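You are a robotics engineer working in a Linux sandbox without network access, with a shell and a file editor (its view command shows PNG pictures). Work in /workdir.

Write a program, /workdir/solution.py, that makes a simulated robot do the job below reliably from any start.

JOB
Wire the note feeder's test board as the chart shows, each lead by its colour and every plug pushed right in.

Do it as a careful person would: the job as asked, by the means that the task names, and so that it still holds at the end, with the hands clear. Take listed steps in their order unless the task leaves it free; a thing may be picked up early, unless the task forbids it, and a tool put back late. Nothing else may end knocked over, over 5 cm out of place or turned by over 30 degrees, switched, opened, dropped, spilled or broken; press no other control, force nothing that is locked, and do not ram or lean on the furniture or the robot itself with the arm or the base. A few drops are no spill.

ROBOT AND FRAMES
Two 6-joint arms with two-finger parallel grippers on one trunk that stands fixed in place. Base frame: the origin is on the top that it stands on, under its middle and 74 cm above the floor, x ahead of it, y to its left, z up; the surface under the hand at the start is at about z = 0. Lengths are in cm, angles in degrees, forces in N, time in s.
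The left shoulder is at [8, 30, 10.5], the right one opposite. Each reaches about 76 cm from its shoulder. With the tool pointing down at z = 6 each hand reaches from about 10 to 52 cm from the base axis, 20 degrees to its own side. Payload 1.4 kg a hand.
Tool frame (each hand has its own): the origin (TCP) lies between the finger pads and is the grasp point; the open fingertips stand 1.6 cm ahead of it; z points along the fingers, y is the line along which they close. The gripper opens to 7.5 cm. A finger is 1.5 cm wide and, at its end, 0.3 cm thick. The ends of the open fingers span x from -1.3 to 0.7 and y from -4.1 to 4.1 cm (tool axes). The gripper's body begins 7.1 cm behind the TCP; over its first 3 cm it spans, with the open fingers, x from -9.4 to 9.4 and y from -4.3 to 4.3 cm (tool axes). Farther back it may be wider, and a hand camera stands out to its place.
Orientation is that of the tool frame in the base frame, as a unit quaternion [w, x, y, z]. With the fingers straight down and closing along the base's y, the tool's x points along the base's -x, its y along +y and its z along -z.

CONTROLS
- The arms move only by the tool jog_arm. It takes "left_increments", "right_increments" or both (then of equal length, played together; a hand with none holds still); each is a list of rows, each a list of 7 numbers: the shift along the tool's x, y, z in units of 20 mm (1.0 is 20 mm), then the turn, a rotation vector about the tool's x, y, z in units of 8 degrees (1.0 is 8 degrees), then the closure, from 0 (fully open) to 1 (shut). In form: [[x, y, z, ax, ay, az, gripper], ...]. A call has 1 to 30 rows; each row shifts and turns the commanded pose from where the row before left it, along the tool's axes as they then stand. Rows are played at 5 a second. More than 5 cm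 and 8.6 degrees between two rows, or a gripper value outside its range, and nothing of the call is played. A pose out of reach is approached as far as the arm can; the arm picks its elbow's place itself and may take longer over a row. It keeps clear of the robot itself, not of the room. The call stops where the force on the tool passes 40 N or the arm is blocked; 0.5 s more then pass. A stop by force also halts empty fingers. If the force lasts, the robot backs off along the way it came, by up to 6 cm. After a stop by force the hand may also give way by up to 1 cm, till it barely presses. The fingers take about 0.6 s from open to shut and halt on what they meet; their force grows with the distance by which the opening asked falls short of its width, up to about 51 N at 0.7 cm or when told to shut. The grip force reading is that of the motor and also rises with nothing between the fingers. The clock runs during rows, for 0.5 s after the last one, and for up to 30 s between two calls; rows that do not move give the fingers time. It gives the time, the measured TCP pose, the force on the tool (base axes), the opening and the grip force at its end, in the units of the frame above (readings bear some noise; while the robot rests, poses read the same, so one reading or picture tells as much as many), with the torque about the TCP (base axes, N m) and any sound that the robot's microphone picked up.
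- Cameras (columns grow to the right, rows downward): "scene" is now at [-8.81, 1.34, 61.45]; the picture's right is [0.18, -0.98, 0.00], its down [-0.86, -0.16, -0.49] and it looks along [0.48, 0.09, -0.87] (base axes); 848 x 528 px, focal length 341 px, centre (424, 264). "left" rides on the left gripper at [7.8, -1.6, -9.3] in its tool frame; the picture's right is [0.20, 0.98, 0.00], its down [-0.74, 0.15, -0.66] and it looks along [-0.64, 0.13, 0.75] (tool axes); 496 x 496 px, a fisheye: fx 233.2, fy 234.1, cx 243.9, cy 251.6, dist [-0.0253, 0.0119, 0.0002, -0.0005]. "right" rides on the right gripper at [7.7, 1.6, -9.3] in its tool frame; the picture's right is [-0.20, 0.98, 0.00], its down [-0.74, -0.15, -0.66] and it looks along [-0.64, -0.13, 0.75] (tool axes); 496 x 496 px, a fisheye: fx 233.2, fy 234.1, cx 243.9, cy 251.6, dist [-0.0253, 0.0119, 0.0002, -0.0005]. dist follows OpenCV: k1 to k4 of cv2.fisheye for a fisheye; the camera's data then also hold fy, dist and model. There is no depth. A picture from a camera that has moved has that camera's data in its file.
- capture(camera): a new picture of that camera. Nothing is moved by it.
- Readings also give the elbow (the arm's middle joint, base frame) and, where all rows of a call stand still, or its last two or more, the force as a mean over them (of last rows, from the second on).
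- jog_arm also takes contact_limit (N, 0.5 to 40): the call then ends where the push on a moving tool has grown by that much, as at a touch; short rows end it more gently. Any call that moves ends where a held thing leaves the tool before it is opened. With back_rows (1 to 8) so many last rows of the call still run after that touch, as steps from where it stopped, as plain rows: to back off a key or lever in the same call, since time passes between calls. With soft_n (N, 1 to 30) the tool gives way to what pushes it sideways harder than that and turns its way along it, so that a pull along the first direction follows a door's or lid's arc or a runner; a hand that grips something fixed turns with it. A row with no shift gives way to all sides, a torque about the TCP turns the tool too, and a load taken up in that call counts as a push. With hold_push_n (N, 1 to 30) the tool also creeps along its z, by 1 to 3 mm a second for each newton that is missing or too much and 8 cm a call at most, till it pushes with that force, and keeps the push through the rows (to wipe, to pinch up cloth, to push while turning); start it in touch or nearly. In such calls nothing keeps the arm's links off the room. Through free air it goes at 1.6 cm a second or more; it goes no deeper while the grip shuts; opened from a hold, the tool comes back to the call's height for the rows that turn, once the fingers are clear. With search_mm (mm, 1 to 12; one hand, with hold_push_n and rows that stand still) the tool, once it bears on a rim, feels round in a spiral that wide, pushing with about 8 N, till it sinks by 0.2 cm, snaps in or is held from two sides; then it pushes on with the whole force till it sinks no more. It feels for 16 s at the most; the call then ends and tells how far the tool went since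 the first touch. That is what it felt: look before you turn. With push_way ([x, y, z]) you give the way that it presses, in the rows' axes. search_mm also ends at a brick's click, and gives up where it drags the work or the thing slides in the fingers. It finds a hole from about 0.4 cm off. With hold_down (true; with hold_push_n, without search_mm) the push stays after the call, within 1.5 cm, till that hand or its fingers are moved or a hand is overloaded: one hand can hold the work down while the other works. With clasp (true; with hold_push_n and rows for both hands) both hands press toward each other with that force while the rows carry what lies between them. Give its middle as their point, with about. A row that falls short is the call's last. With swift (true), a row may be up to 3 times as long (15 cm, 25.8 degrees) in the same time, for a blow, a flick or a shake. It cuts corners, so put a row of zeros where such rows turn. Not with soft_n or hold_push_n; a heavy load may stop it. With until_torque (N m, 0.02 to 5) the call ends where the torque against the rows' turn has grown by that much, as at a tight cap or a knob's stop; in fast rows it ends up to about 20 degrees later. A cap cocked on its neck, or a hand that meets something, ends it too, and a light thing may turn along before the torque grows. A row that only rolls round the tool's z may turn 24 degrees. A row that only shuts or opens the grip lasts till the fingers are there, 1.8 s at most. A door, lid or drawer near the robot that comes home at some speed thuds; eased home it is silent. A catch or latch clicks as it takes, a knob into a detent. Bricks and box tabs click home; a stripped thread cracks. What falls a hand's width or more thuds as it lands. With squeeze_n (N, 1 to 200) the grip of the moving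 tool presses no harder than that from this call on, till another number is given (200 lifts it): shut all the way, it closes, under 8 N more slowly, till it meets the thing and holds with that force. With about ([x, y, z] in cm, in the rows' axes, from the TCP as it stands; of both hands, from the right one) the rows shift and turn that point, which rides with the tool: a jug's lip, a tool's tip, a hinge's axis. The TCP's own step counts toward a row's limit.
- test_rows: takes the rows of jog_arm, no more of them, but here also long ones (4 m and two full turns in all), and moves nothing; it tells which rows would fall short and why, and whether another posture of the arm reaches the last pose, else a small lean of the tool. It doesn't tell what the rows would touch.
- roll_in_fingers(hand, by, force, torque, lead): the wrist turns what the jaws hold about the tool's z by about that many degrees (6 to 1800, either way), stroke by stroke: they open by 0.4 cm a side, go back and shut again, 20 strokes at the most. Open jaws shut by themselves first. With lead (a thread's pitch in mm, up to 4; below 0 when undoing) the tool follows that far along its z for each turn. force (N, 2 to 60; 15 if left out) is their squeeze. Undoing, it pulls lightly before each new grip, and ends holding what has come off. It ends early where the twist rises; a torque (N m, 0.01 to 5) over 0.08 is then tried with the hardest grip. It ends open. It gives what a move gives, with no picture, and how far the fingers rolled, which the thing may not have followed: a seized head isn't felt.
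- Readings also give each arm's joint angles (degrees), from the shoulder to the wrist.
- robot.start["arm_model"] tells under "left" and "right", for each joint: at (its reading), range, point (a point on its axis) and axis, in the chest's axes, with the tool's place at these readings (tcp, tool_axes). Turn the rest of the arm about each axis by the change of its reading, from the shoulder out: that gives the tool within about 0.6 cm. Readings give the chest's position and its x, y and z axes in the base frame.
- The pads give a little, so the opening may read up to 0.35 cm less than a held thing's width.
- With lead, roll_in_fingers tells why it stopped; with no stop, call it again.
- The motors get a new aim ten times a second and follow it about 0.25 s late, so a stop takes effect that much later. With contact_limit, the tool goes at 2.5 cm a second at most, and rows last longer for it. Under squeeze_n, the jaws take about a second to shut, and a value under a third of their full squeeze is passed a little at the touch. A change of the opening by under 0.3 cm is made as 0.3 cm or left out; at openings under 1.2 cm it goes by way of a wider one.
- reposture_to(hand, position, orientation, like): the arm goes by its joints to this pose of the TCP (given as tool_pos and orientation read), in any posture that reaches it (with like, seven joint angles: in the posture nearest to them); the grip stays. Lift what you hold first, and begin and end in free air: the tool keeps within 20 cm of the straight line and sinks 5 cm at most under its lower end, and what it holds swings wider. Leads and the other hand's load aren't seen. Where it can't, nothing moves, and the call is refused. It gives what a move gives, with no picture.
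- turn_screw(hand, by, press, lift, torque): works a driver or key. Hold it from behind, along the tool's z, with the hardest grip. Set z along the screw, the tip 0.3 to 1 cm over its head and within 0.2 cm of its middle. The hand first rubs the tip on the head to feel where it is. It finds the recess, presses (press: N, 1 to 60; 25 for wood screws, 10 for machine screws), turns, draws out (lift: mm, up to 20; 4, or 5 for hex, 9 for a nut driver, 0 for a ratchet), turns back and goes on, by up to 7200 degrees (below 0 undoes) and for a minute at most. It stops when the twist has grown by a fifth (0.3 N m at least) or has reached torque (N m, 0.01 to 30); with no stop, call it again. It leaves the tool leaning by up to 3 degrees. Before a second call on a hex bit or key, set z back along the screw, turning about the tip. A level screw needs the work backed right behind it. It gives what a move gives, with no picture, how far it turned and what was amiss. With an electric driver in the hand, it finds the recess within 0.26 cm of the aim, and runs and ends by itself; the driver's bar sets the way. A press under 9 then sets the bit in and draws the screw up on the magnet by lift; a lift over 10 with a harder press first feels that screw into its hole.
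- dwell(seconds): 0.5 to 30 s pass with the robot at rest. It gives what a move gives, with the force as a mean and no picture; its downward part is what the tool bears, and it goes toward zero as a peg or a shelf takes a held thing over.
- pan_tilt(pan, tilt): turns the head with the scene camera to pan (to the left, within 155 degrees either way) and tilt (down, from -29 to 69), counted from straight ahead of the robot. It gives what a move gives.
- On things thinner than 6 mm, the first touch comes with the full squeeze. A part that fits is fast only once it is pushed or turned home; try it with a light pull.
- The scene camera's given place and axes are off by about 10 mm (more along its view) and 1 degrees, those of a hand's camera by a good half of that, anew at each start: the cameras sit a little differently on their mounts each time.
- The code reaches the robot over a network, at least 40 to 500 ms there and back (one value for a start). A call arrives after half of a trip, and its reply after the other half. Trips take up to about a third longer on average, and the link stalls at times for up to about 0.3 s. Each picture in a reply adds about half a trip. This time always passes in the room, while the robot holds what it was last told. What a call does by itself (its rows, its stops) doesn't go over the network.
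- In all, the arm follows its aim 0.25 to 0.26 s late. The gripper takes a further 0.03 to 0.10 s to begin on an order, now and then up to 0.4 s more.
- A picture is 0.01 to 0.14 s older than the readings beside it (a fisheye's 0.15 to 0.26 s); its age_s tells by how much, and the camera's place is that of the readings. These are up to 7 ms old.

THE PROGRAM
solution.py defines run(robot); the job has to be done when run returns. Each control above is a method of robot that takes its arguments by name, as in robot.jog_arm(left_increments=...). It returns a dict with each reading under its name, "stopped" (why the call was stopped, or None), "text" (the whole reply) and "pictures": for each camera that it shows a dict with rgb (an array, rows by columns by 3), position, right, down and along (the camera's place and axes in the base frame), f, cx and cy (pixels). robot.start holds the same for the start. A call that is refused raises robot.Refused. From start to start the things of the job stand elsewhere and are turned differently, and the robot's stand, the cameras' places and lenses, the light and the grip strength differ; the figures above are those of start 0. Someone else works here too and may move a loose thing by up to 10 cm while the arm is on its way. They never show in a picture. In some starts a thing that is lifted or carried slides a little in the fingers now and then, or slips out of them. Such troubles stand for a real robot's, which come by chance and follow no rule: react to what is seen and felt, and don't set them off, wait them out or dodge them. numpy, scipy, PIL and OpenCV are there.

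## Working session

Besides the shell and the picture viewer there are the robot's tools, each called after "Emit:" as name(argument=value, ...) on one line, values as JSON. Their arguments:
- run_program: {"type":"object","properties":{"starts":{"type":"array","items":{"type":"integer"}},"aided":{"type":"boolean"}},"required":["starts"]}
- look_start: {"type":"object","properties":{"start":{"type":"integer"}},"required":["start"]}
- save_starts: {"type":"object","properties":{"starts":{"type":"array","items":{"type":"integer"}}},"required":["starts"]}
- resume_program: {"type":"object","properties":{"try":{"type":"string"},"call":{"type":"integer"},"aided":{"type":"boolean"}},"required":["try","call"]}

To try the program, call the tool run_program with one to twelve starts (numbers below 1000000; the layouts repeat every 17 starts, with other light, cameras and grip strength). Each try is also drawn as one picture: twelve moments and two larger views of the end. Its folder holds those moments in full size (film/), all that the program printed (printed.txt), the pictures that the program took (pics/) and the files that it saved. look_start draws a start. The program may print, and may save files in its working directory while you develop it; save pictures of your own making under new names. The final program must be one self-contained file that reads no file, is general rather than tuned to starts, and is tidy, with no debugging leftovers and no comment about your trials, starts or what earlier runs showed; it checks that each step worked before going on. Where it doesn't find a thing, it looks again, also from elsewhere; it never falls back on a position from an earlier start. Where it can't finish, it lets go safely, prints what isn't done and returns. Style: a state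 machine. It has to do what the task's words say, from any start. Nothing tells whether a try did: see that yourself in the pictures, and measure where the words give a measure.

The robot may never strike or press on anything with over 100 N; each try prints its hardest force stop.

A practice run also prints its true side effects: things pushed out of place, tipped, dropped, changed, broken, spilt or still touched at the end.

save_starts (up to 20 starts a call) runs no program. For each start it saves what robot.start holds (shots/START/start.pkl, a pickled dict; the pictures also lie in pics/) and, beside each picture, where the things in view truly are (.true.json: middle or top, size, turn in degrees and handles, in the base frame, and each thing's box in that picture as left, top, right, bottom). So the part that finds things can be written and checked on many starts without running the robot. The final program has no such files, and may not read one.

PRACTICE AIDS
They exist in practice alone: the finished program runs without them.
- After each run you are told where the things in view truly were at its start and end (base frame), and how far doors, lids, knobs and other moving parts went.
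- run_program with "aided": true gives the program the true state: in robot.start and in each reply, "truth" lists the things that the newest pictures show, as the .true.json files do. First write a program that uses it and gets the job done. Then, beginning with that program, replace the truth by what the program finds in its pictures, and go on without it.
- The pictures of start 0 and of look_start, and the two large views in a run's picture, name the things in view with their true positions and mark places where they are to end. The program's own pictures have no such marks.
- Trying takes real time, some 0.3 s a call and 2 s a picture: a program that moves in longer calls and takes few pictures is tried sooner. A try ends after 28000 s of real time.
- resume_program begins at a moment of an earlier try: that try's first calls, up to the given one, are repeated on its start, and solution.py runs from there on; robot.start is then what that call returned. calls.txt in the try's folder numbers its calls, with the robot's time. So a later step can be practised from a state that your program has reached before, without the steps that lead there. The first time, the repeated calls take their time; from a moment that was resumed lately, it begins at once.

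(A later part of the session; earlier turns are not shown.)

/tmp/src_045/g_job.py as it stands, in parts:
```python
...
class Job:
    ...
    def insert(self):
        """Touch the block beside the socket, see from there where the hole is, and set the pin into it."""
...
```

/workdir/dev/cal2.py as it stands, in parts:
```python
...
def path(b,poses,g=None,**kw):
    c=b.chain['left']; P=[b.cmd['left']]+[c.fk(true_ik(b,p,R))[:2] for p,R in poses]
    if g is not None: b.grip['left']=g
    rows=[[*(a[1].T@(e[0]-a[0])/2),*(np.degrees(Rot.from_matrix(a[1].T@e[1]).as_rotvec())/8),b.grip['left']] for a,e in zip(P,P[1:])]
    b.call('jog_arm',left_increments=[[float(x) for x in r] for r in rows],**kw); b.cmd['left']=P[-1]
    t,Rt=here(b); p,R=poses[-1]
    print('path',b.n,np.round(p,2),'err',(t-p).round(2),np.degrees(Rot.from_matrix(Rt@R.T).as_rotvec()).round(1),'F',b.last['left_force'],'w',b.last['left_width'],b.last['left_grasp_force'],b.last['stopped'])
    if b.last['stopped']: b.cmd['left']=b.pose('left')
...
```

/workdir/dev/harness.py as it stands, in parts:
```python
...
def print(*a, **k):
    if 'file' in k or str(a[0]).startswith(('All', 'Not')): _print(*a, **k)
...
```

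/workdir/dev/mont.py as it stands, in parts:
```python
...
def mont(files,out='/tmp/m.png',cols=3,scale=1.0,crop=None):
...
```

Emit:
run_program(starts=[510,511,512,513,514,515,516,517,518,519,520,521])

```text
start 510: the program ran to its end; ended at 1200 s after 728 calls; force stops 0; side effects: none; picture: runs/045_start510/film.png
truly, at the start (base frame, cm): red lead middle [20.0, -0.1, 0.3]; red plug middle [28.6, 4.3, 0.6], turned 99.0 degrees; red plug middle [29.8, 0.5, 0.6], turned 79.0 degrees; yellow lead middle [24.0, -5.8, 0.3]; yellow plug middle [33.4, -3.3, 0.6], turned 76.0 degrees; yellow plug middle [33.5, -7.3, 0.6], turned -80.0 degrees; blue lead middle [38.6, 50.1, 0.3]; blue plug middle [38.3, 59.9, 0.6], turned 156.0 degrees; blue plug middle [42.3, 59.1, 0.6], turned -2.0 degrees; black lead middle [18.3, -19.7, 0.3]; black plug middle [25.5, -13.2, 0.6], turned 109.0 degrees; black plug middle [27.6, -16.6, 0.6], turned -48.0 degrees; wiring chart middle [54.0, 24.4, 13.3], turned -91.0 degrees; test board middle [24.2, 28.9, 3.0], turned -91.0 degrees
truly, at the end (base frame, cm): red lead middle [28.8, 38.1, 8.3]; red plug middle [21.5, 40.0, 5.8], turned 20.0 degrees; red plug middle [27.5, 39.9, 5.8], turned -22.0 degrees; yellow lead middle [25.8, 29.0, 11.8]; yellow plug middle [21.1, 22.0, 5.8], turned 56.0 degrees; yellow plug middle [21.4, 36.0, 5.8], turned -46.0 degrees; blue lead middle [25.2, 20.7, 12.8]; blue plug middle [27.0, 17.9, 5.8], turned -9.0 degrees; blue plug middle [21.0, 18.0, 5.8], turned -99.0 degrees; black lead middle [25.5, 28.5, 12.7]; black plug middle [27.1, 21.9, 5.8], turned 110.0 degrees; black plug middle [27.4, 35.8, 5.8], turned 50.0 degrees; test board middle [24.2, 28.9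, 3.0], turned -91.0 degrees; yellow t-shirt middle [41.6, 82.8, 3.2], its own corners (two of the hem, then the upper outer ends) [[42.0, 74.9, 0.1], [41.2, 82.1, 0.1], [51.4, 87.7, 0.1], [33.9, 77.3, 0.1]], the middle of its top edge [43.8, 91.2, 0.5], 20% lying open; wiring chart middle [54.0, 24.4, 13.3], turned -91.0 degrees
All eight plugs are in.

start 511: the program ran to its end; ended at 1594 s after 849 calls; force stops 5, the hardest at 51 N; side effects: none; picture: runs/045_start511/film.png
truly, at the start (base frame, cm): red lead middle [26.6, 7.7, 0.3]; red plug middle [36.5, 8.8, 0.6], turned 70.0 degrees; red plug middle [35.7, 5.9, 0.6], turned 29.0 degrees; yellow lead middle [28.1, -0.2, 0.3]; yellow plug middle [37.8, 1.1, 0.6], turned 85.0 degrees; yellow plug middle [37.5, -2.9, 0.6], turned -79.0 degrees; blue lead middle [30.8, 51.6, 0.3]; blue plug middle [33.5, 61.1, 0.6], turned 76.0 degrees; blue plug middle [37.0, 59.3, 0.6], turned 112.0 degrees; black lead middle [37.5, 2.2, 0.3]; black plug middle [47.4, 2.8, 0.6], turned 72.0 degrees; black plug middle [46.7, -1.1, 0.6], turned 48.0 degrees; test board middle [29.1, 31.9, 3.1], turned -103.0 degrees; wiring chart middle [59.2, 28.7, 13.3], turned -88.0 degrees
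truly, at the end (base frame, cm): red lead middle [36.5, 44.4, 11.5]; red plug middle [29.5, 43.4, 5.8], turned 7.0 degrees; red plug middle [35.3, 41.9, 5.8], turned -33.0 degrees; yellow lead middle [31.8, 31.8, 10.2]; yellow plug middle [25.0, 26.0, 5.8], turned 46.0 degrees; yellow plug middle [28.5, 39.5, 5.8], turned -28.0 degrees; blue lead middle [27.7, 25.5, 11.6]; blue plug middle [29.8, 20.6, 5.8], turned 10.0 degrees; blue plug middle [24.0, 22.1, 5.8], turned -70.0 degrees; black lead middle [37.2, 31.3, 9.1]; black plug middle [30.8, 24.5, 5.8], turned -61.0 degrees; black plug middle [34.3, 38.1, 5.8], turned 18.0 degrees; test board middle [29.7, 32.0, 3.0], turned -104.0 degrees; wiring chart middle [59.2, 28.7, 13.3], turned -88.0 degrees; yellow t-shirt middle [46.6, 87.8, 3.2], its own corners (two of the hem, then the upper outer ends) [[47.0, 79.9, 0.1], [46.2, 87.1, 0.1], [56.4, 92.7, 0.1], [38.9, 82.3, 0.1]], the middle of its top edge [48.8, 96.2, 0.5], 20% lying open
regrasp: the left camera does not show the black plug where it was
regrasp: the left camera does not show the black plug where it was
All eight plugs are in.

start 512: the program ran to its end; ended at 1435 s after 777 calls; force stops 0; side effects: none; picture: runs/045_start512/film.png
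truly, at the start (base frame, cm): red lead middle [29.1, 7.1, 0.3]; red plug middle [38.8, 8.1, 0.6], turned 73.0 degrees; red plug middle [38.3, 4.1, 0.6], turned -85.0 degrees; yellow lead middle [27.2, -2.1, 0.3]; yellow plug middle [36.6, 0.6, 0.6], turned 83.0 degrees; yellow plug middle [36.9, -3.4, 0.6], turned -74.0 degrees; blue lead middle [41.1, 59.9, 0.3]; blue plug middle [43.9, 69.3, 0.6], turned 140.0 degrees; blue plug middle [47.4, 67.3, 0.6], turned -17.0 degrees; black lead middle [28.2, -12.6, 0.3]; black plug middle [37.1, -8.5, 0.6], turned 92.0 degrees; black plug middle [38.0, -12.4, 0.6], turned -65.0 degrees; test board middle [30.6, 32.2, 3.0], turned -97.0 degrees; wiring chart middle [59.9, 34.1, 13.3], turned -84.0 degrees
truly, at the end (base frame, cm): red lead middle [36.5, 42.0, 12.4]; red plug middle [29.0, 43.4, 5.8], turned 9.0 degrees; red plug middle [34.9, 42.7, 5.8], turned -16.0 degrees; yellow lead middle [30.3, 33.0, 13.7]; yellow plug middle [26.8, 25.6, 5.8], turned 86.0 degrees; yellow plug middle [28.5, 39.5, 5.8], turned 52.0 degrees; blue lead middle [28.9, 23.9, 12.0]; blue plug middle [32.3, 20.9, 5.8], turned -24.0 degrees; blue plug middle [26.3, 21.6, 5.8], turned -92.0 degrees; black lead middle [32.3, 32.0, 12.1]; black plug middle [34.5, 38.7, 5.8], turned 93.0 degrees; black plug middle [32.7, 24.9, 5.8], turned -104.0 degrees; test board middle [30.6, 32.2, 3.0], turned -97.0 degrees; wiring chart middle [59.9, 34.1, 13.3], turned -84.0 degrees; yellow t-shirt middle [46.6, 87.8, 3.2], its own corners (two of the hem, then the upper outer ends) [[47.0, 79.9, 0.1], [46.2, 87.1, 0.1], [56.4, 92.7, 0.1], [38.9, 82.3, 0.1]], the middle of its top edge [48.8, 96.2, 0.5], 20% lying open
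All eight plugs are in.

start 513: the program ran to its end; ended at 3185 s after 1576 calls; force stops 1, the hardest at 40 N; side effects: fd board was pushed out of place; picture: runs/045_start513/film.png
truly, at the start (base frame, cm): red lead middle [26.6, 5.8, 0.3]; red plug middle [35.9, 8.9, 0.6], turned 85.0 degrees; red plug middle [36.4, 4.9, 0.6], turned -79.0 degrees; yellow lead middle [26.8, 0.5, 0.3]; yellow plug middle [36.6, 1.0, 0.6], turned 78.0 degrees; yellow plug middle [35.9, -3.0, 0.6], turned -90.0 degrees; blue lead middle [40.7, 55.1, 0.3]; blue plug middle [41.2, 64.9, 0.6], turned 158.0 degrees; blue plug middle [45.1, 63.9, 0.6], turned 3.0 degrees; black lead middle [38.0, -10.7, 0.3]; black plug middle [44.7, -3.6, 0.6], turned 114.0 degrees; black plug middle [47.0, -6.8, 0.6], turned -43.0 degrees; test board middle [30.9, 32.2, 3.1], turned -88.0 degrees; wiring chart middle [61.3, 26.3, 13.3], turned -90.0 degrees
truly, at the end (base frame, cm): red lead middle [19.4, 55.7, 10.8]; red plug middle [19.8, 58.8, 5.8], turned 163.0 degrees; blue lead middle [19.9, 77.2, 7.6]; blue plug middle [20.1, 80.8, 6.0], turned 160.0 degrees; black lead middle [19.7, 68.2, 5.4]; black plug middle [20.1, 76.8, 5.8], turned 165.0 degrees; black plug middle [22.6, 58.2, 4.1], turned -164.0 degrees; test board middle [23.0, 69.7, 3.0], turned 89.0 degrees; yellow t-shirt middle [46.6, 87.8, 3.2], its own corners (two of the hem, then the upper outer ends) [[47.0, 79.9, 0.1], [46.2, 87.1, 0.1], [56.4, 92.7, 0.1], [38.9, 82.3, 0.1]], the middle of its top edge [48.8, 96.2, 0.5], 20% lying open
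insert: the pin does not enter socket MOTOR -
insert: the pin does not enter socket MOTOR -
check: no plug is seen standing in socket BUTTON IN
find: no loose yellow plug is to be seen
find: no loose yellow plug is to be seen
find: the left arm was stopped on its way
find: no loose yellow plug is to be seen
find: no loose yellow plug is to be seen
find: no loose yellow plug is to be seen
pick: the left hand shut to 0.0 cm, not on a plug's body
find: no loose yellow plug is to be seen
pick: the left camera does not show the yellow plug where it was
pick: the left hand shut to 0.0 cm, not on a plug's body
pick: the left camera does not show the yellow plug where it was
pick: the left camera does not show the yellow plug where it was
find: no loose yellow plug is to be seen
find: no loose yellow plug is to be seen
find: no loose yellow plug is to be seen
find: no loose yellow plug is to be seen
find: no loose yellow plug is to be seen
find: no loose yellow plug is to be seen
find: no loose yellow plug is to be seen
find: no loose yellow plug is to be seen
find: no loose yellow plug is to be seen
find: no loose yellow plug is to be seen
find: no loose yellow plug is to be seen
find: no loose yellow plug is to be seen
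find: no loose yellow plug is to be seen
find: no loose yellow plug is to be seen
find: no loose yellow plug is to be seen
find: no loose yellow plug is to be seen
Not done: no plug was seen right in at BUTTON IN.

start 514: the program ran to its end; ended at 1491 s after 801 calls; force stops 0; side effects: none; picture: runs/045_start514/film.png
truly, at the start (base frame, cm): red lead middle [26.3, 6.3, 0.3]; red plug middle [36.0, 7.5, 0.6], turned 74.0 degrees; red plug middle [35.7, 3.5, 0.6], turned -84.0 degrees; yellow lead middle [28.2, -1.7, 0.3]; yellow plug middle [37.7, 0.5, 0.6], turned 80.0 degrees; yellow plug middle [37.8, -3.5, 0.6], turned -78.0 degrees; blue lead middle [48.4, 62.1, 0.3]; blue plug middle [41.4, 68.9, 0.6], turned -157.0 degrees; blue plug middle [44.7, 71.1, 0.6], turned 46.0 degrees; black lead middle [34.5, -10.3, 0.3]; black plug middle [43.8, -7.3, 0.6], turned 85.0 degrees; black plug middle [44.2, -11.3, 0.6], turned -72.0 degrees; test board middle [31.4, 31.5, 3.0], turned -97.0 degrees; wiring chart middle [59.5, 27.5, 13.3], turned -84.0 degrees
truly, at the end (base frame, cm): red lead middle [36.9, 40.1, 12.1]; red plug middle [29.8, 42.7, 5.8], turned -28.0 degrees; red plug middle [35.7, 42.0, 5.8], turned -21.0 degrees; yellow lead middle [27.7, 32.1, 12.6]; yellow plug middle [29.3, 38.8, 5.8], turned 51.0 degrees; yellow plug middle [27.6, 24.9, 5.8], turned -98.0 degrees; blue lead middle [30.2, 23.7, 11.2]; blue plug middle [33.1, 20.2, 5.8], turned -1.0 degrees; blue plug middle [27.1, 20.9, 5.8], turned -89.0 degrees; black lead middle [33.0, 31.3, 12.3]; black plug middle [35.2, 38.0, 5.8], turned 65.0 degrees; black plug middle [33.5, 24.2, 5.8], turned -85.0 degrees; test board middle [31.4,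 31.5, 3.0], turned -97.0 degrees; wiring chart middle [59.5, 27.5, 13.3], turned -84.0 degrees; yellow t-shirt middle [46.6, 87.8, 3.2], its own corners (two of the hem, then the upper outer ends) [[47.0, 79.9, 0.1], [46.2, 87.1, 0.1], [56.4, 92.7, 0.1], [38.9, 82.3, 0.1]], the middle of its top edge [48.8, 96.2, 0.5], 20% lying open
insert: the pin does not enter socket SWITCH IN
All eight plugs are in.

start 515: the program ran to its end; ended at 1414 s after 784 calls; force stops 0; side effects: none; picture: runs/045_start515/film.png
truly, at the start (base frame, cm): red lead middle [23.9, 8.1, 0.3]; red plug middle [33.6, 7.9, 0.6], turned 66.0 degrees; red plug middle [32.7, 4.0, 0.6], turned -92.0 degrees; yellow lead middle [22.9, -1.4, 0.3]; yellow plug middle [32.5, 0.5, 0.6], turned 80.0 degrees; yellow plug middle [32.5, -3.5, 0.6], turned -88.0 degrees; blue lead middle [38.8, 49.7, 0.3]; blue plug middle [34.4, 58.5, 0.6], turned 175.0 degrees; blue plug middle [38.3, 59.3, 0.6], turned 19.0 degrees; black lead middle [22.3, -6.4, 0.3]; black plug middle [31.3, -10.0, 0.6], turned 52.0 degrees; black plug middle [29.1, -13.4, 0.6], turned -109.0 degrees; wiring chart middle [53.9, 30.0, 13.3], turned -95.0 degrees; test board middle [24.9, 32.5, 3.1], turned -94.0 degrees
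truly, at the end (base frame, cm): red lead middle [30.0, 42.5, 10.5]; red plug middle [22.1, 43.8, 5.8], turned 25.0 degrees; red plug middle [28.0, 43.5, 5.8], turned -16.0 degrees; yellow lead middle [25.5, 32.6, 12.3]; yellow plug middle [21.9, 39.8, 5.8], turned 148.0 degrees; yellow plug middle [21.2, 25.8, 5.8], turned -113.0 degrees; blue lead middle [24.7, 23.5, 14.0]; blue plug middle [27.0, 21.5, 5.8], turned 6.0 degrees; blue plug middle [21.0, 21.8, 5.8], turned -56.0 degrees; black lead middle [25.1, 32.9, 13.3]; black plug middle [27.2, 25.5, 5.8], turned 75.0 degrees; black plug middle [27.8, 39.5, 5.8], turned 91.0 degrees; test board middle [24.5, 32.6, 3.0], turned -93.0 degrees; wiring chart middle [53.9, 30.0, 13.3], turned -95.0 degrees; yellow t-shirt middle [41.6, 87.8, 3.2], its own corners (two of the hem, then the upper outer ends) [[42.0, 79.9, 0.1], [41.2, 87.1, 0.1], [51.4, 92.7, 0.1], [33.9, 82.3, 0.1]], the middle of its top edge [43.8, 96.2, 0.5], 20% lying open
All eight plugs are in.

start 516: the program ran to its end; ended at 1408 s after 852 calls; force stops 0; side effects: none; picture: runs/045_start516/film.png
truly, at the start (base frame, cm): red lead middle [28.3, 4.3, 0.3]; red plug middle [37.1, 8.5, 0.6], turned 94.0 degrees; red plug middle [38.1, 4.6, 0.6], turned -64.0 degrees; yellow lead middle [29.9, -2.0, 0.3]; yellow plug middle [39.2, 0.8, 0.6], turned 84.0 degrees; yellow plug middle [39.5, -3.2, 0.6], turned -75.0 degrees; blue lead middle [40.2, 61.8, 0.3]; blue plug middle [37.6, 71.2, 0.6], turned 173.0 degrees; blue plug middle [41.6, 71.4, 0.6], turned 15.0 degrees; black lead middle [26.6, -9.7, 0.3]; black plug middle [36.2, -8.3, 0.6], turned 76.0 degrees; black plug middle [36.0, -12.3, 0.6],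 turned -83.0 degrees; test board middle [30.5, 31.1, 3.0], turned -85.0 degrees; wiring chart middle [60.2, 29.9, 13.3], turned -85.0 degrees
truly, at the end (base frame, cm): red lead middle [32.8, 44.1, 13.1]; red plug middle [26.4, 41.8, 5.8], turned 30.0 degrees; red plug middle [32.4, 42.3, 5.8], turned -4.0 degrees; yellow lead middle [27.7, 30.7, 14.5]; yellow plug middle [28.1, 23.8, 5.8], turned 90.0 degrees; yellow plug middle [26.8, 37.8, 5.8], turned 59.0 degrees; blue lead middle [35.6, 19.2, 7.5]; blue plug middle [34.5, 20.4, 5.8], turned 178.0 degrees; blue plug middle [28.5, 19.9, 5.8], turned 1.0 degrees; black lead middle [32.2, 31.0, 13.9]; black plug middle [34.1, 24.4, 5.8], turned 93.0 degrees; black plug middle [32.8, 38.3, 5.8], turned 91.0 degrees; test board middle [30.5, 31.1, 3.0], turned -85.0 degrees; yellow t-shirt middle [46.5, 87.8, 3.2], its own corners (two of the hem, then the upper outer ends) [[46.6, 79.8, 0.1], [46.2, 87.1, 0.1], [56.4, 92.7, 0.1], [38.9, 82.3, 0.1]], the middle of its top edge [48.8, 96.2, 0.5], 20% lying open; wiring chart middle [60.2, 29.9, 13.3], turned -85.0 degrees
present: the left arm was stopped on its way
All eight plugs are in.

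start 517: the program ran to its end; ended at 1673 s after 860 calls; force stops 1, the hardest at 40 N; side effects: none; picture: runs/045_start517/film.png
truly, at the start (base frame, cm): red lead middle [26.0, 5.7, 0.4]; red plug middle [34.8, 10.0, 0.6], turned 92.0 degrees; red plug middle [35.7, 6.1, 0.6], turned -73.0 degrees; yellow lead middle [26.2, 0.6, 0.3]; yellow plug middle [36.0, 1.0, 0.6], turned 76.0 degrees; yellow plug middle [35.3, -2.9, 0.6], turned -89.0 degrees; blue lead middle [41.8, 48.2, 0.3]; blue plug middle [37.0, 56.7, 0.6], turned 2.0 degrees; blue plug middle [40.8, 58.0, 0.6], turned 156.0 degrees; black lead middle [37.3, -11.8, 0.3]; black plug middle [46.6, -8.9, 0.6], turned 84.0 degrees; black plug middle [47.0, -12.9, 0.6], turned -73.0 degrees; test board middle [32.3, 32.4, 3.1], turned -97.0 degrees; wiring chart middle [61.0, 30.3, 13.3], turned -91.0 degrees
truly, at the end (base frame, cm): red lead middle [37.7, 43.5, 11.6]; red plug middle [30.6, 44.4, 5.8], turned 106.0 degrees; red plug middle [36.5, 43.7, 5.8], turned 147.0 degrees; yellow lead middle [26.9, 35.3, 10.3]; yellow plug middle [28.4, 26.6, 5.8], turned 58.0 degrees; yellow plug middle [30.1, 40.4, 6.3], turned 45.0 degrees; blue lead middle [30.8, 24.6, 10.3]; blue plug middle [33.9, 21.8, 5.8], turned -21.0 degrees; blue plug middle [28.0, 22.6, 5.8], turned -68.0 degrees; black lead middle [33.3, 32.8, 13.5]; black plug middle [34.4, 25.8, 5.8], turned 81.0 degrees; black plug middle [36.1, 39.7, 5.8], turned 64.0 degrees; test board middle [32.2, 33.1, 3.0], turned -97.0 degrees; yellow t-shirt middle [46.6, 87.8, 3.2], its own corners (two of the hem, then the upper outer ends) [[47.0, 79.9, 0.1], [46.2, 87.1, 0.1], [56.4, 92.7, 0.1], [38.9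, 82.3, 0.1]], the middle of its top edge [48.8, 96.2, 0.5], 20% lying open
retake: the left hand shut to 0.0 cm, not on a plug's body
All eight plugs are in.

start 518: the program ran to its end; ended at 1292 s after 776 calls; force stops 0; side effects: none; picture: runs/045_start518/film.png
truly, at the start (base frame, cm): red lead middle [27.9, 5.3, 0.3]; red plug middle [37.5, 7.3, 0.6], turned 79.0 degrees; red plug middle [37.5, 3.3, 0.6], turned -81.0 degrees; yellow lead middle [28.0, -1.2, 0.3]; yellow plug middle [37.7, 2.0, 0.6], turned 86.0 degrees; yellow plug middle [37.5, -3.5, 0.6], turned -146.0 degrees; blue lead middle [47.9, 60.0, 0.3]; blue plug middle [43.2, 68.5, 0.6], turned -174.0 degrees; blue plug middle [47.1, 69.7, 0.6], turned 29.0 degrees; black lead middle [38.8, -3.4, 0.3]; black plug middle [48.5, -5.5, 0.6], turned 61.0 degrees; black plug middle [46.8, -9.1, 0.6], turned -61.0 degrees; test board middle [33.0, 29.2, 3.0], turned -96.0 degrees; wiring chart middle [59.5, 28.0, 13.3], turned -92.0 degrees
truly, at the end (base frame, cm): red lead middle [38.2, 41.2, 13.0]; red plug middle [31.3, 40.5, 5.8], turned 10.0 degrees; red plug middle [37.2, 39.8, 5.8], turned -8.0 degrees; yellow lead middle [32.0, 29.2, 14.1]; yellow plug middle [30.8, 36.5, 5.8], turned 177.0 degrees; yellow plug middle [29.3, 22.6, 5.8], turned -105.0 degrees; blue lead middle [31.9, 20.7, 12.2]; blue plug middle [34.8, 17.9, 5.8], turned -41.0 degrees; blue plug middle [28.8, 18.6, 5.8], turned -114.0 degrees; black lead middle [34.2, 29.4, 13.9]; black plug middle [35.3, 21.9, 5.8], turned 87.0 degrees; black plug middle [36.8, 35.8, 5.8], turned 67.0 degrees; test board middle [33.1, 29.2, 3.0], turned -96.0 degrees; yellow t-shirt middle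 [46.6, 87.8, 3.2], its own corners (two of the hem, then the upper outer ends) [[47.0, 79.9, 0.1], [46.2, 87.1, 0.1], [56.4, 92.7, 0.1], [38.9, 82.3, 0.1]], the middle of its top edge [48.8, 96.2, 0.5], 20% lying open; wiring chart middle [59.5, 28.0, 13.3], turned -92.0 degrees
All eight plugs are in.

start 519: the program ran to its end; ended at 1239 s after 763 calls; force stops 0; side effects: none; picture: runs/045_start519/film.png
truly, at the start (base frame, cm): red lead middle [28.0, 6.3, 0.3]; red plug middle [37.4, 8.8, 0.6], turned 82.0 degrees; red plug middle [37.6, 4.8, 0.6], turned -76.0 degrees; yellow lead middle [28.7, -0.8, 0.3]; yellow plug middle [38.2, 1.4, 0.6], turned 80.0 degrees; yellow plug middle [38.2, -2.6, 0.6], turned -78.0 degrees; blue lead middle [48.7, 60.8, 0.3]; blue plug middle [41.9, 67.7, 0.6], turned -158.0 degrees; blue plug middle [45.2, 69.9, 0.6], turned 44.0 degrees; black lead middle [38.4, -8.4, 0.3]; black plug middle [47.7, -5.6, 0.6], turned 84.0 degrees; black plug middle [48.0, -9.5, 0.6], turned -74.0 degrees; test board middle [30.5, 30.3, 3.0], turned -94.0 degrees; wiring chart middle [61.4, 28.0, 13.3], turned -91.0 degrees
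truly, at the end (base frame, cm): red lead middle [34.7, 43.4, 12.8]; red plug middle [28.3, 41.5, 5.8], turned 26.0 degrees; red plug middle [34.3, 41.0, 5.8], turned -18.0 degrees; yellow lead middle [28.1, 30.7, 14.4]; yellow plug middle [27.0, 23.5, 5.8], turned 84.0 degrees; yellow plug middle [28.0, 37.5, 5.8], turned 58.0 degrees; blue lead middle [29.8, 22.1, 12.1]; blue plug middle [32.7, 19.1, 5.8], turned -24.0 degrees; blue plug middle [26.7, 19.6, 5.8], turned -110.0 degrees; black lead middle [32.7, 30.3, 14.3]; black plug middle [33.0, 23.1, 5.8], turned 76.0 degrees; black plug middle [34.0, 37.0, 5.8], turned 55.0 degrees; test board middle [30.5, 30.3, 3.0], turned -94.0 degrees; yellow t-shirt middle [46.6, 87.8, 3.2], its own corners (two of the hem, then the upper outer ends) [[47.0, 79.9, 0.1], [46.2, 87.1, 0.1], [56.4, 92.7, 0.1], [38.9, 82.3, 0.1]], the middle of its top edge [48.8, 96.2, 0.5], 20% lying open
All eight plugs are in.

start 520: the program ran to its end; ended at 1361 s after 782 calls; force stops 2, the hardest at 44 N; side effects: none; picture: runs/045_start520/film.png
truly, at the start (base frame, cm): red lead middle [27.9, 5.3, 0.3]; red plug middle [37.5, 7.3, 0.6], turned 81.0 degrees; red plug middle [37.5, 3.3, 0.6], turned -80.0 degrees; yellow lead middle [27.9, -1.5, 0.3]; yellow plug middle [37.5, 0.5, 0.6], turned 81.0 degrees; yellow plug middle [37.5, -3.5, 0.6], turned -80.0 degrees; blue lead middle [33.7, 52.0, 0.3]; blue plug middle [33.8, 61.8, 0.6], turned 135.0 degrees; blue plug middle [37.7, 61.0, 0.6], turned 22.0 degrees; black lead middle [20.0, -9.2, 0.3]; black plug middle [29.1, -5.7, 0.6], turned 90.0 degrees; black plug middle [29.7, -9.6, 0.6], turned -71.0 degrees; test board middle [31.9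, 29.7, 3.1], turned -104.0 degrees; wiring chart middle [59.2, 27.1, 13.3], turned -90.0 degrees
truly, at the end (base frame, cm): red lead middle [37.5, 43.1, 12.2]; red plug middle [31.8, 41.2, 5.8], turned 11.0 degrees; red plug middle [37.6, 39.8, 5.8], turned -24.0 degrees; yellow lead middle [30.2, 30.8, 14.3]; yellow plug middle [27.4, 23.8, 5.8], turned 70.0 degrees; yellow plug middle [30.8, 37.3, 5.8], turned 43.0 degrees; blue lead middle [28.9, 22.1, 12.1]; blue plug middle [32.2, 18.4, 5.8], turned -14.0 degrees; blue plug middle [26.4, 19.9, 5.8], turned -83.0 degrees; black lead middle [34.6, 29.9, 13.9]; black plug middle [33.2, 22.3, 5.8], turned 110.0 degrees; black plug middle [36.6, 35.9, 5.8], turned 60.0 degrees; test board middle [32.0, 29.8, 3.0], turned -104.0 degrees; yellow t-shirt middle [46.6, 87.8, 3.2], its own corners (two of the hem, then the upper outer ends) [[47.0, 79.9, 0.1], [46.2, 87.1, 0.1], [56.4, 92.7, 0.1], [38.9, 82.3, 0.1]], the middle of its top edge [48.8, 96.2, 0.5], 20% lying open
All eight plugs are in.

start 521: the program ran to its end; ended at 4180 s after 1983 calls; force stops 0; side effects: none; picture: runs/045_start521/film.png
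truly, at the start (base frame, cm): red lead middle [20.0, -0.7, 0.3]; red plug middle [28.6, 3.8, 0.6], turned 95.0 degrees; red plug middle [29.7, 0.0, 0.6], turned -63.0 degrees; yellow lead middle [22.0, -7.2, 0.3]; yellow plug middle [31.3, -4.3, 0.6], turned 85.0 degrees; yellow plug middle [31.7, -8.2, 0.6], turned -73.0 degrees; blue lead middle [40.1, 44.3, 0.3]; blue plug middle [36.7, 53.5, 0.6], turned 159.0 degrees; blue plug middle [40.7, 54.0, 0.6], turned 14.0 degrees; black lead middle [25.0, -15.3, 0.3]; black plug middle [34.1, -11.8, 0.6], turned 88.0 degrees; black plug middle [34.7, -15.8, 0.6], turned -69.0 degrees; test board middle [29.9, 26.6, 3.0], turned -78.0 degrees; wiring chart middle [55.3, 25.3, 13.3], turned -89.0 degrees
truly, at the end (base frame, cm): red lead middle [32.0, 34.6, 12.0]; red plug middle [24.8, 36.7, 5.8], turned 12.0 degrees; red plug middle [30.7, 37.9, 5.8], turned -15.0 degrees; yellow lead middle [26.0, 24.3, 13.2]; yellow plug middle [25.6, 32.8, 5.8], turned 47.0 degrees; yellow plug middle [28.4, 19.1, 5.8], turned -111.0 degrees; blue lead middle [38.6, 14.4, 5.0]; blue plug middle [35.1, 16.4, 5.8], turned -24.0 degrees; blue plug middle [38.7, 9.3, 1.1], turned -71.0 degrees; black lead middle [33.2, 25.4, 11.2]; black plug middle [34.3, 20.3, 5.8], turned -90.0 degrees; black plug middle [31.5, 34.0, 5.8], turned -51.0 degrees; test board middle [29.9, 26.6, 3.0], turned -78.0 degrees; yellow t-shirt middle [41.6, 82.8, 3.2], its own corners (two of the hem, then the upper outer ends) [[42.0, 74.9, 0.1], [41.2, 82.1, 0.1], [51.4, 87.7, 0.1], [33.9, 77.3, 0.1]], the middle of its top edge [43.8, 91.2, 0.5], 20% lying open; wiring chart middle [55.3, 25.3, 13.3], turned -89.0 degrees
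insert: a cord lies under the plug at socket BATTERY -
insert: the pin does not enter socket BATTERY -
pick: the left hand shut to 0.0 cm, not on a plug's body
insert: a cord lies under the plug at socket MOTOR +
insert: a cord lies under the plug at socket MOTOR +
insert: a cord lies under the plug at socket MOTOR +
insert: a cord lies under the plug at socket MOTOR +
insert: a cord lies under the plug at socket MOTOR +
insert: a cord lies under the plug at socket MOTOR +
insert: socket MOTOR + is not seen where it was
insert: a cord lies under the plug at socket MOTOR +
insert: a cord lies under the plug at socket MOTOR +
insert: a cord lies under the plug at socket MOTOR +
insert: a cord lies under the plug at socket MOTOR +
insert: a cord lies under the plug at socket MOTOR +
clamp: the right arm cannot reach [33.7 -4.1 18.4]
clamp: the right hand does not get hold of the pin
insert: a cord lies under the plug at socket MOTOR +
insert: a cord lies under the plug at socket MOTOR +
insert: socket MOTOR + is not seen where it was
insert: socket MOTOR + is not seen where it was
insert: a cord lies under the plug at socket MOTOR +
insert: a cord lies under the plug at socket MOTOR +
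insert: socket MOTOR + is not seen where it was
insert: a cord lies under the plug at socket MOTOR +
insert: a cord lies under the plug at socket MOTOR +
insert: a cord lies under the plug at socket MOTOR +
rake: the blue plug cannot be swept clear of the board
rake: the blue plug cannot be swept clear of the board
rake: the blue plug cannot be swept clear of the board
rake: the blue plug cannot be swept clear of the board
Not done: no plug was seen right in at BUTTON OUT.
```

Emit:
save_starts(starts=[511,513,516,517,521])

```text
shots/511: start.pkl, pics/000_scene.true.json, pics/000_right.true.json, pics/000_left.true.json
shots/513: start.pkl, pics/000_scene.true.json, pics/000_right.true.json, pics/000_left.true.json
shots/516: start.pkl, pics/000_scene.true.json, pics/000_right.true.json, pics/000_left.true.json
shots/517: start.pkl, pics/000_scene.true.json, pics/000_right.true.json, pics/000_left.true.json
shots/521: start.pkl, pics/000_scene.true.json, pics/000_right.true.json, pics/000_left.true.json
```

View /workdir/runs/045_start513/film.png

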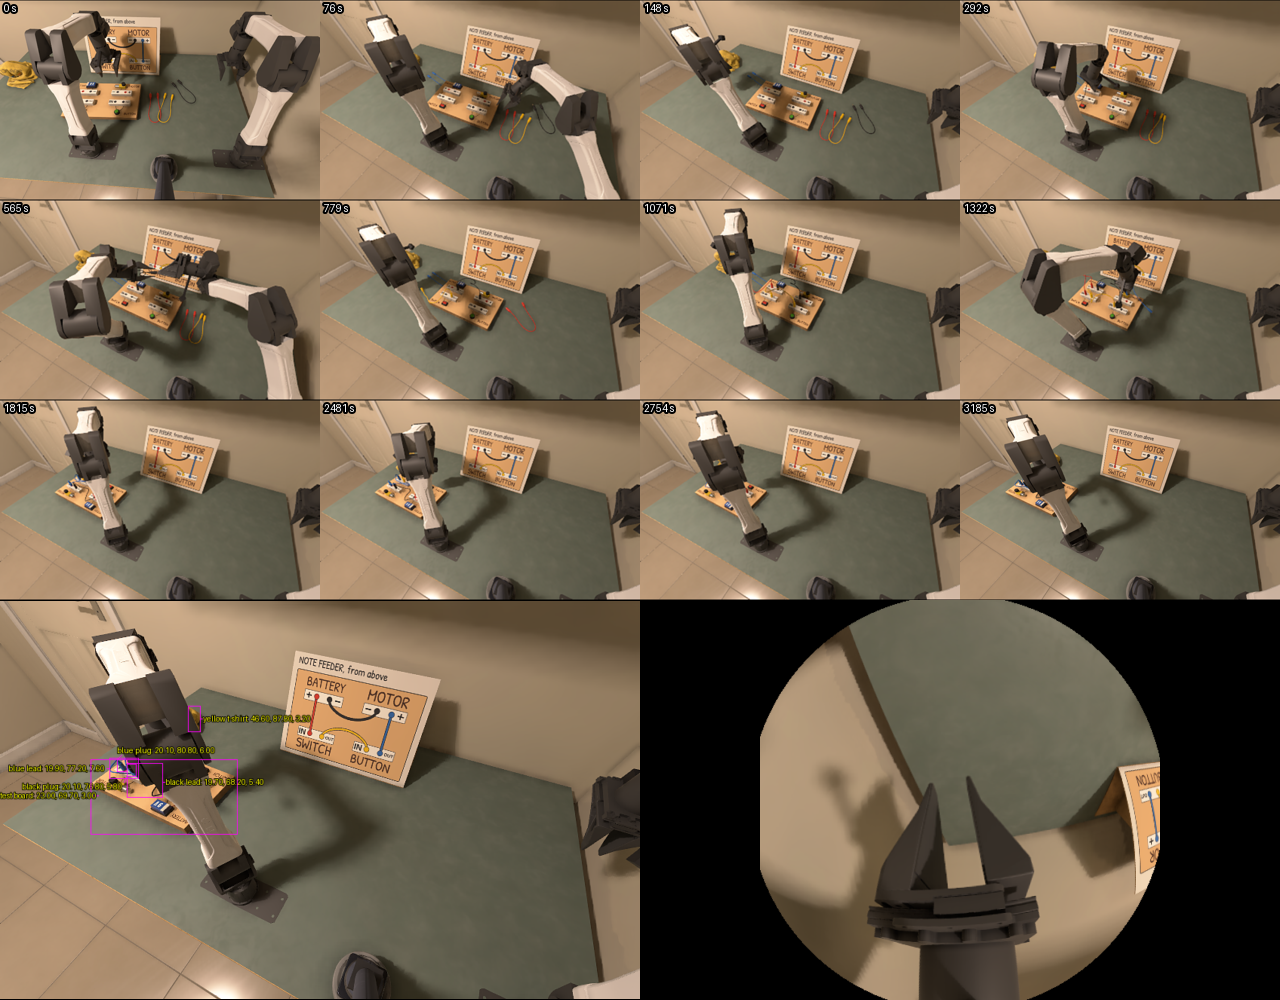

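```bash
cd /workdir; cat dev/mont.py; cat dev/pv.py; ls runs/045_start513/pics | wc -l
```

```text
import sys
from PIL import Image, ImageDraw
def mont(files,out='/tmp/m.png',cols=3,scale=1.0,crop=None):
    ims=[Image.open(f).convert('RGB') if isinstance(f,str) else Image.fromarray(f) for f in files]
    if crop: ims=[i.crop(crop) for i in ims]
    ims=[i.resize((int(i.width*scale),int(i.height*scale)),Image.LANCZOS) for i in ims]
    w=max(i.width for i in ims); h=max(i.height for i in ims)
    im=Image.new('RGB',(w*min(cols,len(ims)),h*((len(ims)+cols-1)//cols)))
    for k,i in enumerate(ims):
        if isinstance(files[k],str): ImageDraw.Draw(i).text((3,3),files[k].split('/')[-1],fill=(255,255,0))
        im.paste(i,((k%cols)*w,(k//cols)*h))
    im.save(out)
if __name__=='__main__':
    mont(sys.argv[3:],cols=int(sys.argv[1]),scale=float(sys.argv[2]))
"""pv.py run calls [-s scale -c cols -k crop]: pictures of these calls"""
import sys,glob,os,pickle,argparse,numpy as np
from PIL import Image, ImageDraw
sys.path.insert(0,'/workdir/dev'); from mont import mont
ap=argparse.ArgumentParser(); ap.add_argument('run'); ap.add_argument('calls'); ap.add_argument('-c',type=int,default=4); ap.add_argument('-s',type=float,default=0.7); ap.add_argument('-k',default=None); ap.add_argument('-g',type=float,default=0.7); ap.add_argument('-m',default='left,right,scene')
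a=ap.parse_args(); d=glob.glob(f'/workdir/runs/{a.run}')[0]; log=pickle.load(open(d+'/log.pkl','rb'))
want=set()
for part in a.calls.split(','):
    lo,_,hi=part.partition('-'); want|=set(range(int(lo),int(hi or lo)+1))
ims=[]
for c in a.m.split(','):
    files=sorted(glob.glob(f'{d}/pics/*_{c}.png'),key=lambda f:int(os.path.basename(f).split('_')[0]))
    calls=[i for i,(n,kw,r) in enumerate(log) if c in r.get('pictures',{})]
    for i,f in zip(calls,files[len(files)-len(calls):]):
        if i in want:
            x=np.array(Image.open(f).convert('RGB'))/255.
            if c!='scene': x=np.rot90(x,2)
            im=Image.fromarray((x**a.g*255).astype(np.uint8))
            if a.k: im=im.crop(eval(a.k))
            ImageDraw.Draw(im).text((3,3),f'{i} {c}',fill=(255,255,0)); ims.append((i,np.array(im)))
ims.sort(key=lambda t:t[0]); mont([x for _,x in ims],cols=a.c,scale=a.s,out='/tmp/m.png'); print([i for i,_ in ims])
962
```

```bash
cd /workdir; cat > dev/pc.py <<'E'
"""pc.py run calls [-s scale -c cols -k crop]: pictures of these calls of a clean run"""
import sys,glob,os,argparse,numpy as np
from PIL import Image, ImageDraw
sys.path.insert(0,'/workdir/dev'); from mont import mont
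def index(run):
    d=f'/workdir/runs/{run}'
    caps=[(int(c[0]),float(c[1])) for c in (l.split() for l in open(d+'/calls.txt')) if c[3]=='capture']
    pics=sorted((int(os.path.basename(f).split('_')[0]),f) for f in glob.glob(d+'/pics/*.png')); pics=[p for p in pics if p[0]>0]
    assert len(caps)==len(pics),(len(caps),len(pics))
    return [(c,t,n,f) for (c,t),(n,f) in zip(caps,pics)]
if __name__=='__main__':
    ap=argparse.ArgumentParser(); ap.add_argument('run'); ap.add_argument('calls'); ap.add_argument('-c',type=int,default=4); ap.add_argument('-s',type=float,default=0.7); ap.add_argument('-k',default=None); ap.add_argument('-g',type=float,default=0.7); ap.add_argument('-m',default='left,right,scene'); ap.add_argument('-l',action='store_true')
    a=ap.parse_args(); want=set()
    for part in a.calls.split(','):
        lo,_,hi=part.partition('-'); want|=set(range(int(lo),int(hi or lo)+1))
    ims=[]; told=[]
    for c,t,n,f in index(a.run):
        cam=f.split('_')[-1][:-4]
        if c in want and cam in a.m:
            told.append(f'{c}@{t:.0f}{cam[0]}')
            if a.l: continue
            x=np.array(Image.open(f).convert('RGB'))/255.
            if cam!='scene': x=np.rot90(x,2)
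            im=Image.fromarray((x**a.g*255).astype(np.uint8))
            if a.k: im=im.crop(eval(a.k))
            im=im.resize((int(im.width*a.s),int(im.height*a.s)),Image.LANCZOS)
            ImageDraw.Draw(im).text((3,3),f'{c} {cam[0]} {t:.0f}s',fill=(255,255,0)); ims.append(np.array(im))
    if ims: mont(ims,cols=a.c,out='/tmp/m.png')
    print(' '.join(told))
E
python3 dev/pc.py 045_start513 700-1010 -l
```

```text
704@1301l 712@1323l 714@1328l 716@1333l 740@1374l 743@1380l 745@1384l 749@1394l 751@1396l 760@1407l 763@1412l 766@1418r 768@1420r 777@1436l 779@1439l 781@1441l 788@1452l 792@1460l 794@1465l 796@1470l 818@1511l 821@1515l 824@1519l 826@1523l 828@1527l 830@1529l 834@1536l 836@1541l 838@1545l 840@1552l 846@1566l 848@1569l 850@1572l 852@1580l 854@1587l 856@1592l 858@1596l 860@1601l 862@1608l 864@1613l 866@1617l 868@1621l 875@1632l 877@1637l 879@1641l 881@1645l 883@1649l 885@1653l 887@1659l 889@1662l 891@1670l 893@1675l 895@1681l 897@1686l 899@1691l 906@1702l 908@1707l 910@1711l 912@1716l 914@1720l 922@1735l 924@1740l 926@1748l 928@1753l 930@1758l 932@1765l 934@1772l 936@1776l 938@1780l 940@1787l 942@1792l 944@1797l 951@1809l 953@1812l 955@1816l 957@1819l 959@1823l 961@1826l 963@1830l 965@1836l 967@1844l 969@1849l 971@1854l 973@1861l 975@1866l 982@1878l 984@1882l 986@1886l 988@1889l 990@1894l 992@1897l 994@1901l 996@1904l 998@1908l 1000@1912l 1002@1916l 1004@1919l 1006@1924l 1008@1929l 1010@1934l
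```

```bash
cd /workdir; python3 dev/pc.py 045_start513 818-868 -c 5 -s 0.52; sed -n 818,872p runs/045_start513/calls.txt | tr '\n' ';'
```

```text
818@1511l 821@1515l 824@1519l 826@1523l 828@1527l 830@1529l 834@1536l 836@1541l 838@1545l 840@1552l 846@1566l 848@1569l 850@1572l 852@1580l 854@1587l 856@1592l 858@1596l 860@1601l 862@1608l 864@1613l 866@1617l 868@1621l
818 1511.2 s capture;819 1513.6 s jog_arm;820 1514.5 s jog_arm;821 1514.7 s capture;822 1516.5 s jog_arm;823 1519.2 s jog_arm;824 1519.4 s capture;825 1522.4 s jog_arm;826 1522.6 s capture;827 1527.1 s jog_arm;828 1527.3 s capture;829 1528.9 s jog_arm;830 1529.1 s capture;831 1531.3 s jog_arm;832 1532.2 s jog_arm;833 1536.2 s jog_arm;834 1536.4 s capture;835 1541.2 s jog_arm;836 1541.4 s capture;837 1544.9 s jog_arm;838 1545.0 s capture;839 1551.3 s jog_arm;840 1551.5 s capture;841 1553.1 s jog_arm;842 1554.0 s jog_arm;843 1554.9 s jog_arm;844 1559.7 s jog_arm;845 1565.3 s jog_arm;846 1565.5 s capture;847 1568.6 s jog_arm;848 1568.8 s capture;849 1572.3 s jog_arm;850 1572.5 s capture;851 1579.8 s jog_arm;852 1580.0 s capture;853 1586.6 s jog_arm;854 1586.8 s capture;855 1591.8 s jog_arm;856 1592.0 s capture;857 1596.4 s jog_arm;858 1596.5 s capture;859 1600.6 s jog_arm;860 1600.8 s capture;861 1607.6 s jog_arm;862 1607.8 s capture;863 1612.5 s jog_arm;864 1612.8 s capture;865 1616.5 s jog_arm;866 1616.7 s capture;867 1620.6 s jog_arm;868 1620.8 s capture;869 1622.5 s jog_arm;870 1623.4 s jog_arm;871 1624.3 s jog_arm;872 1625.4 s jog_arm;
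```

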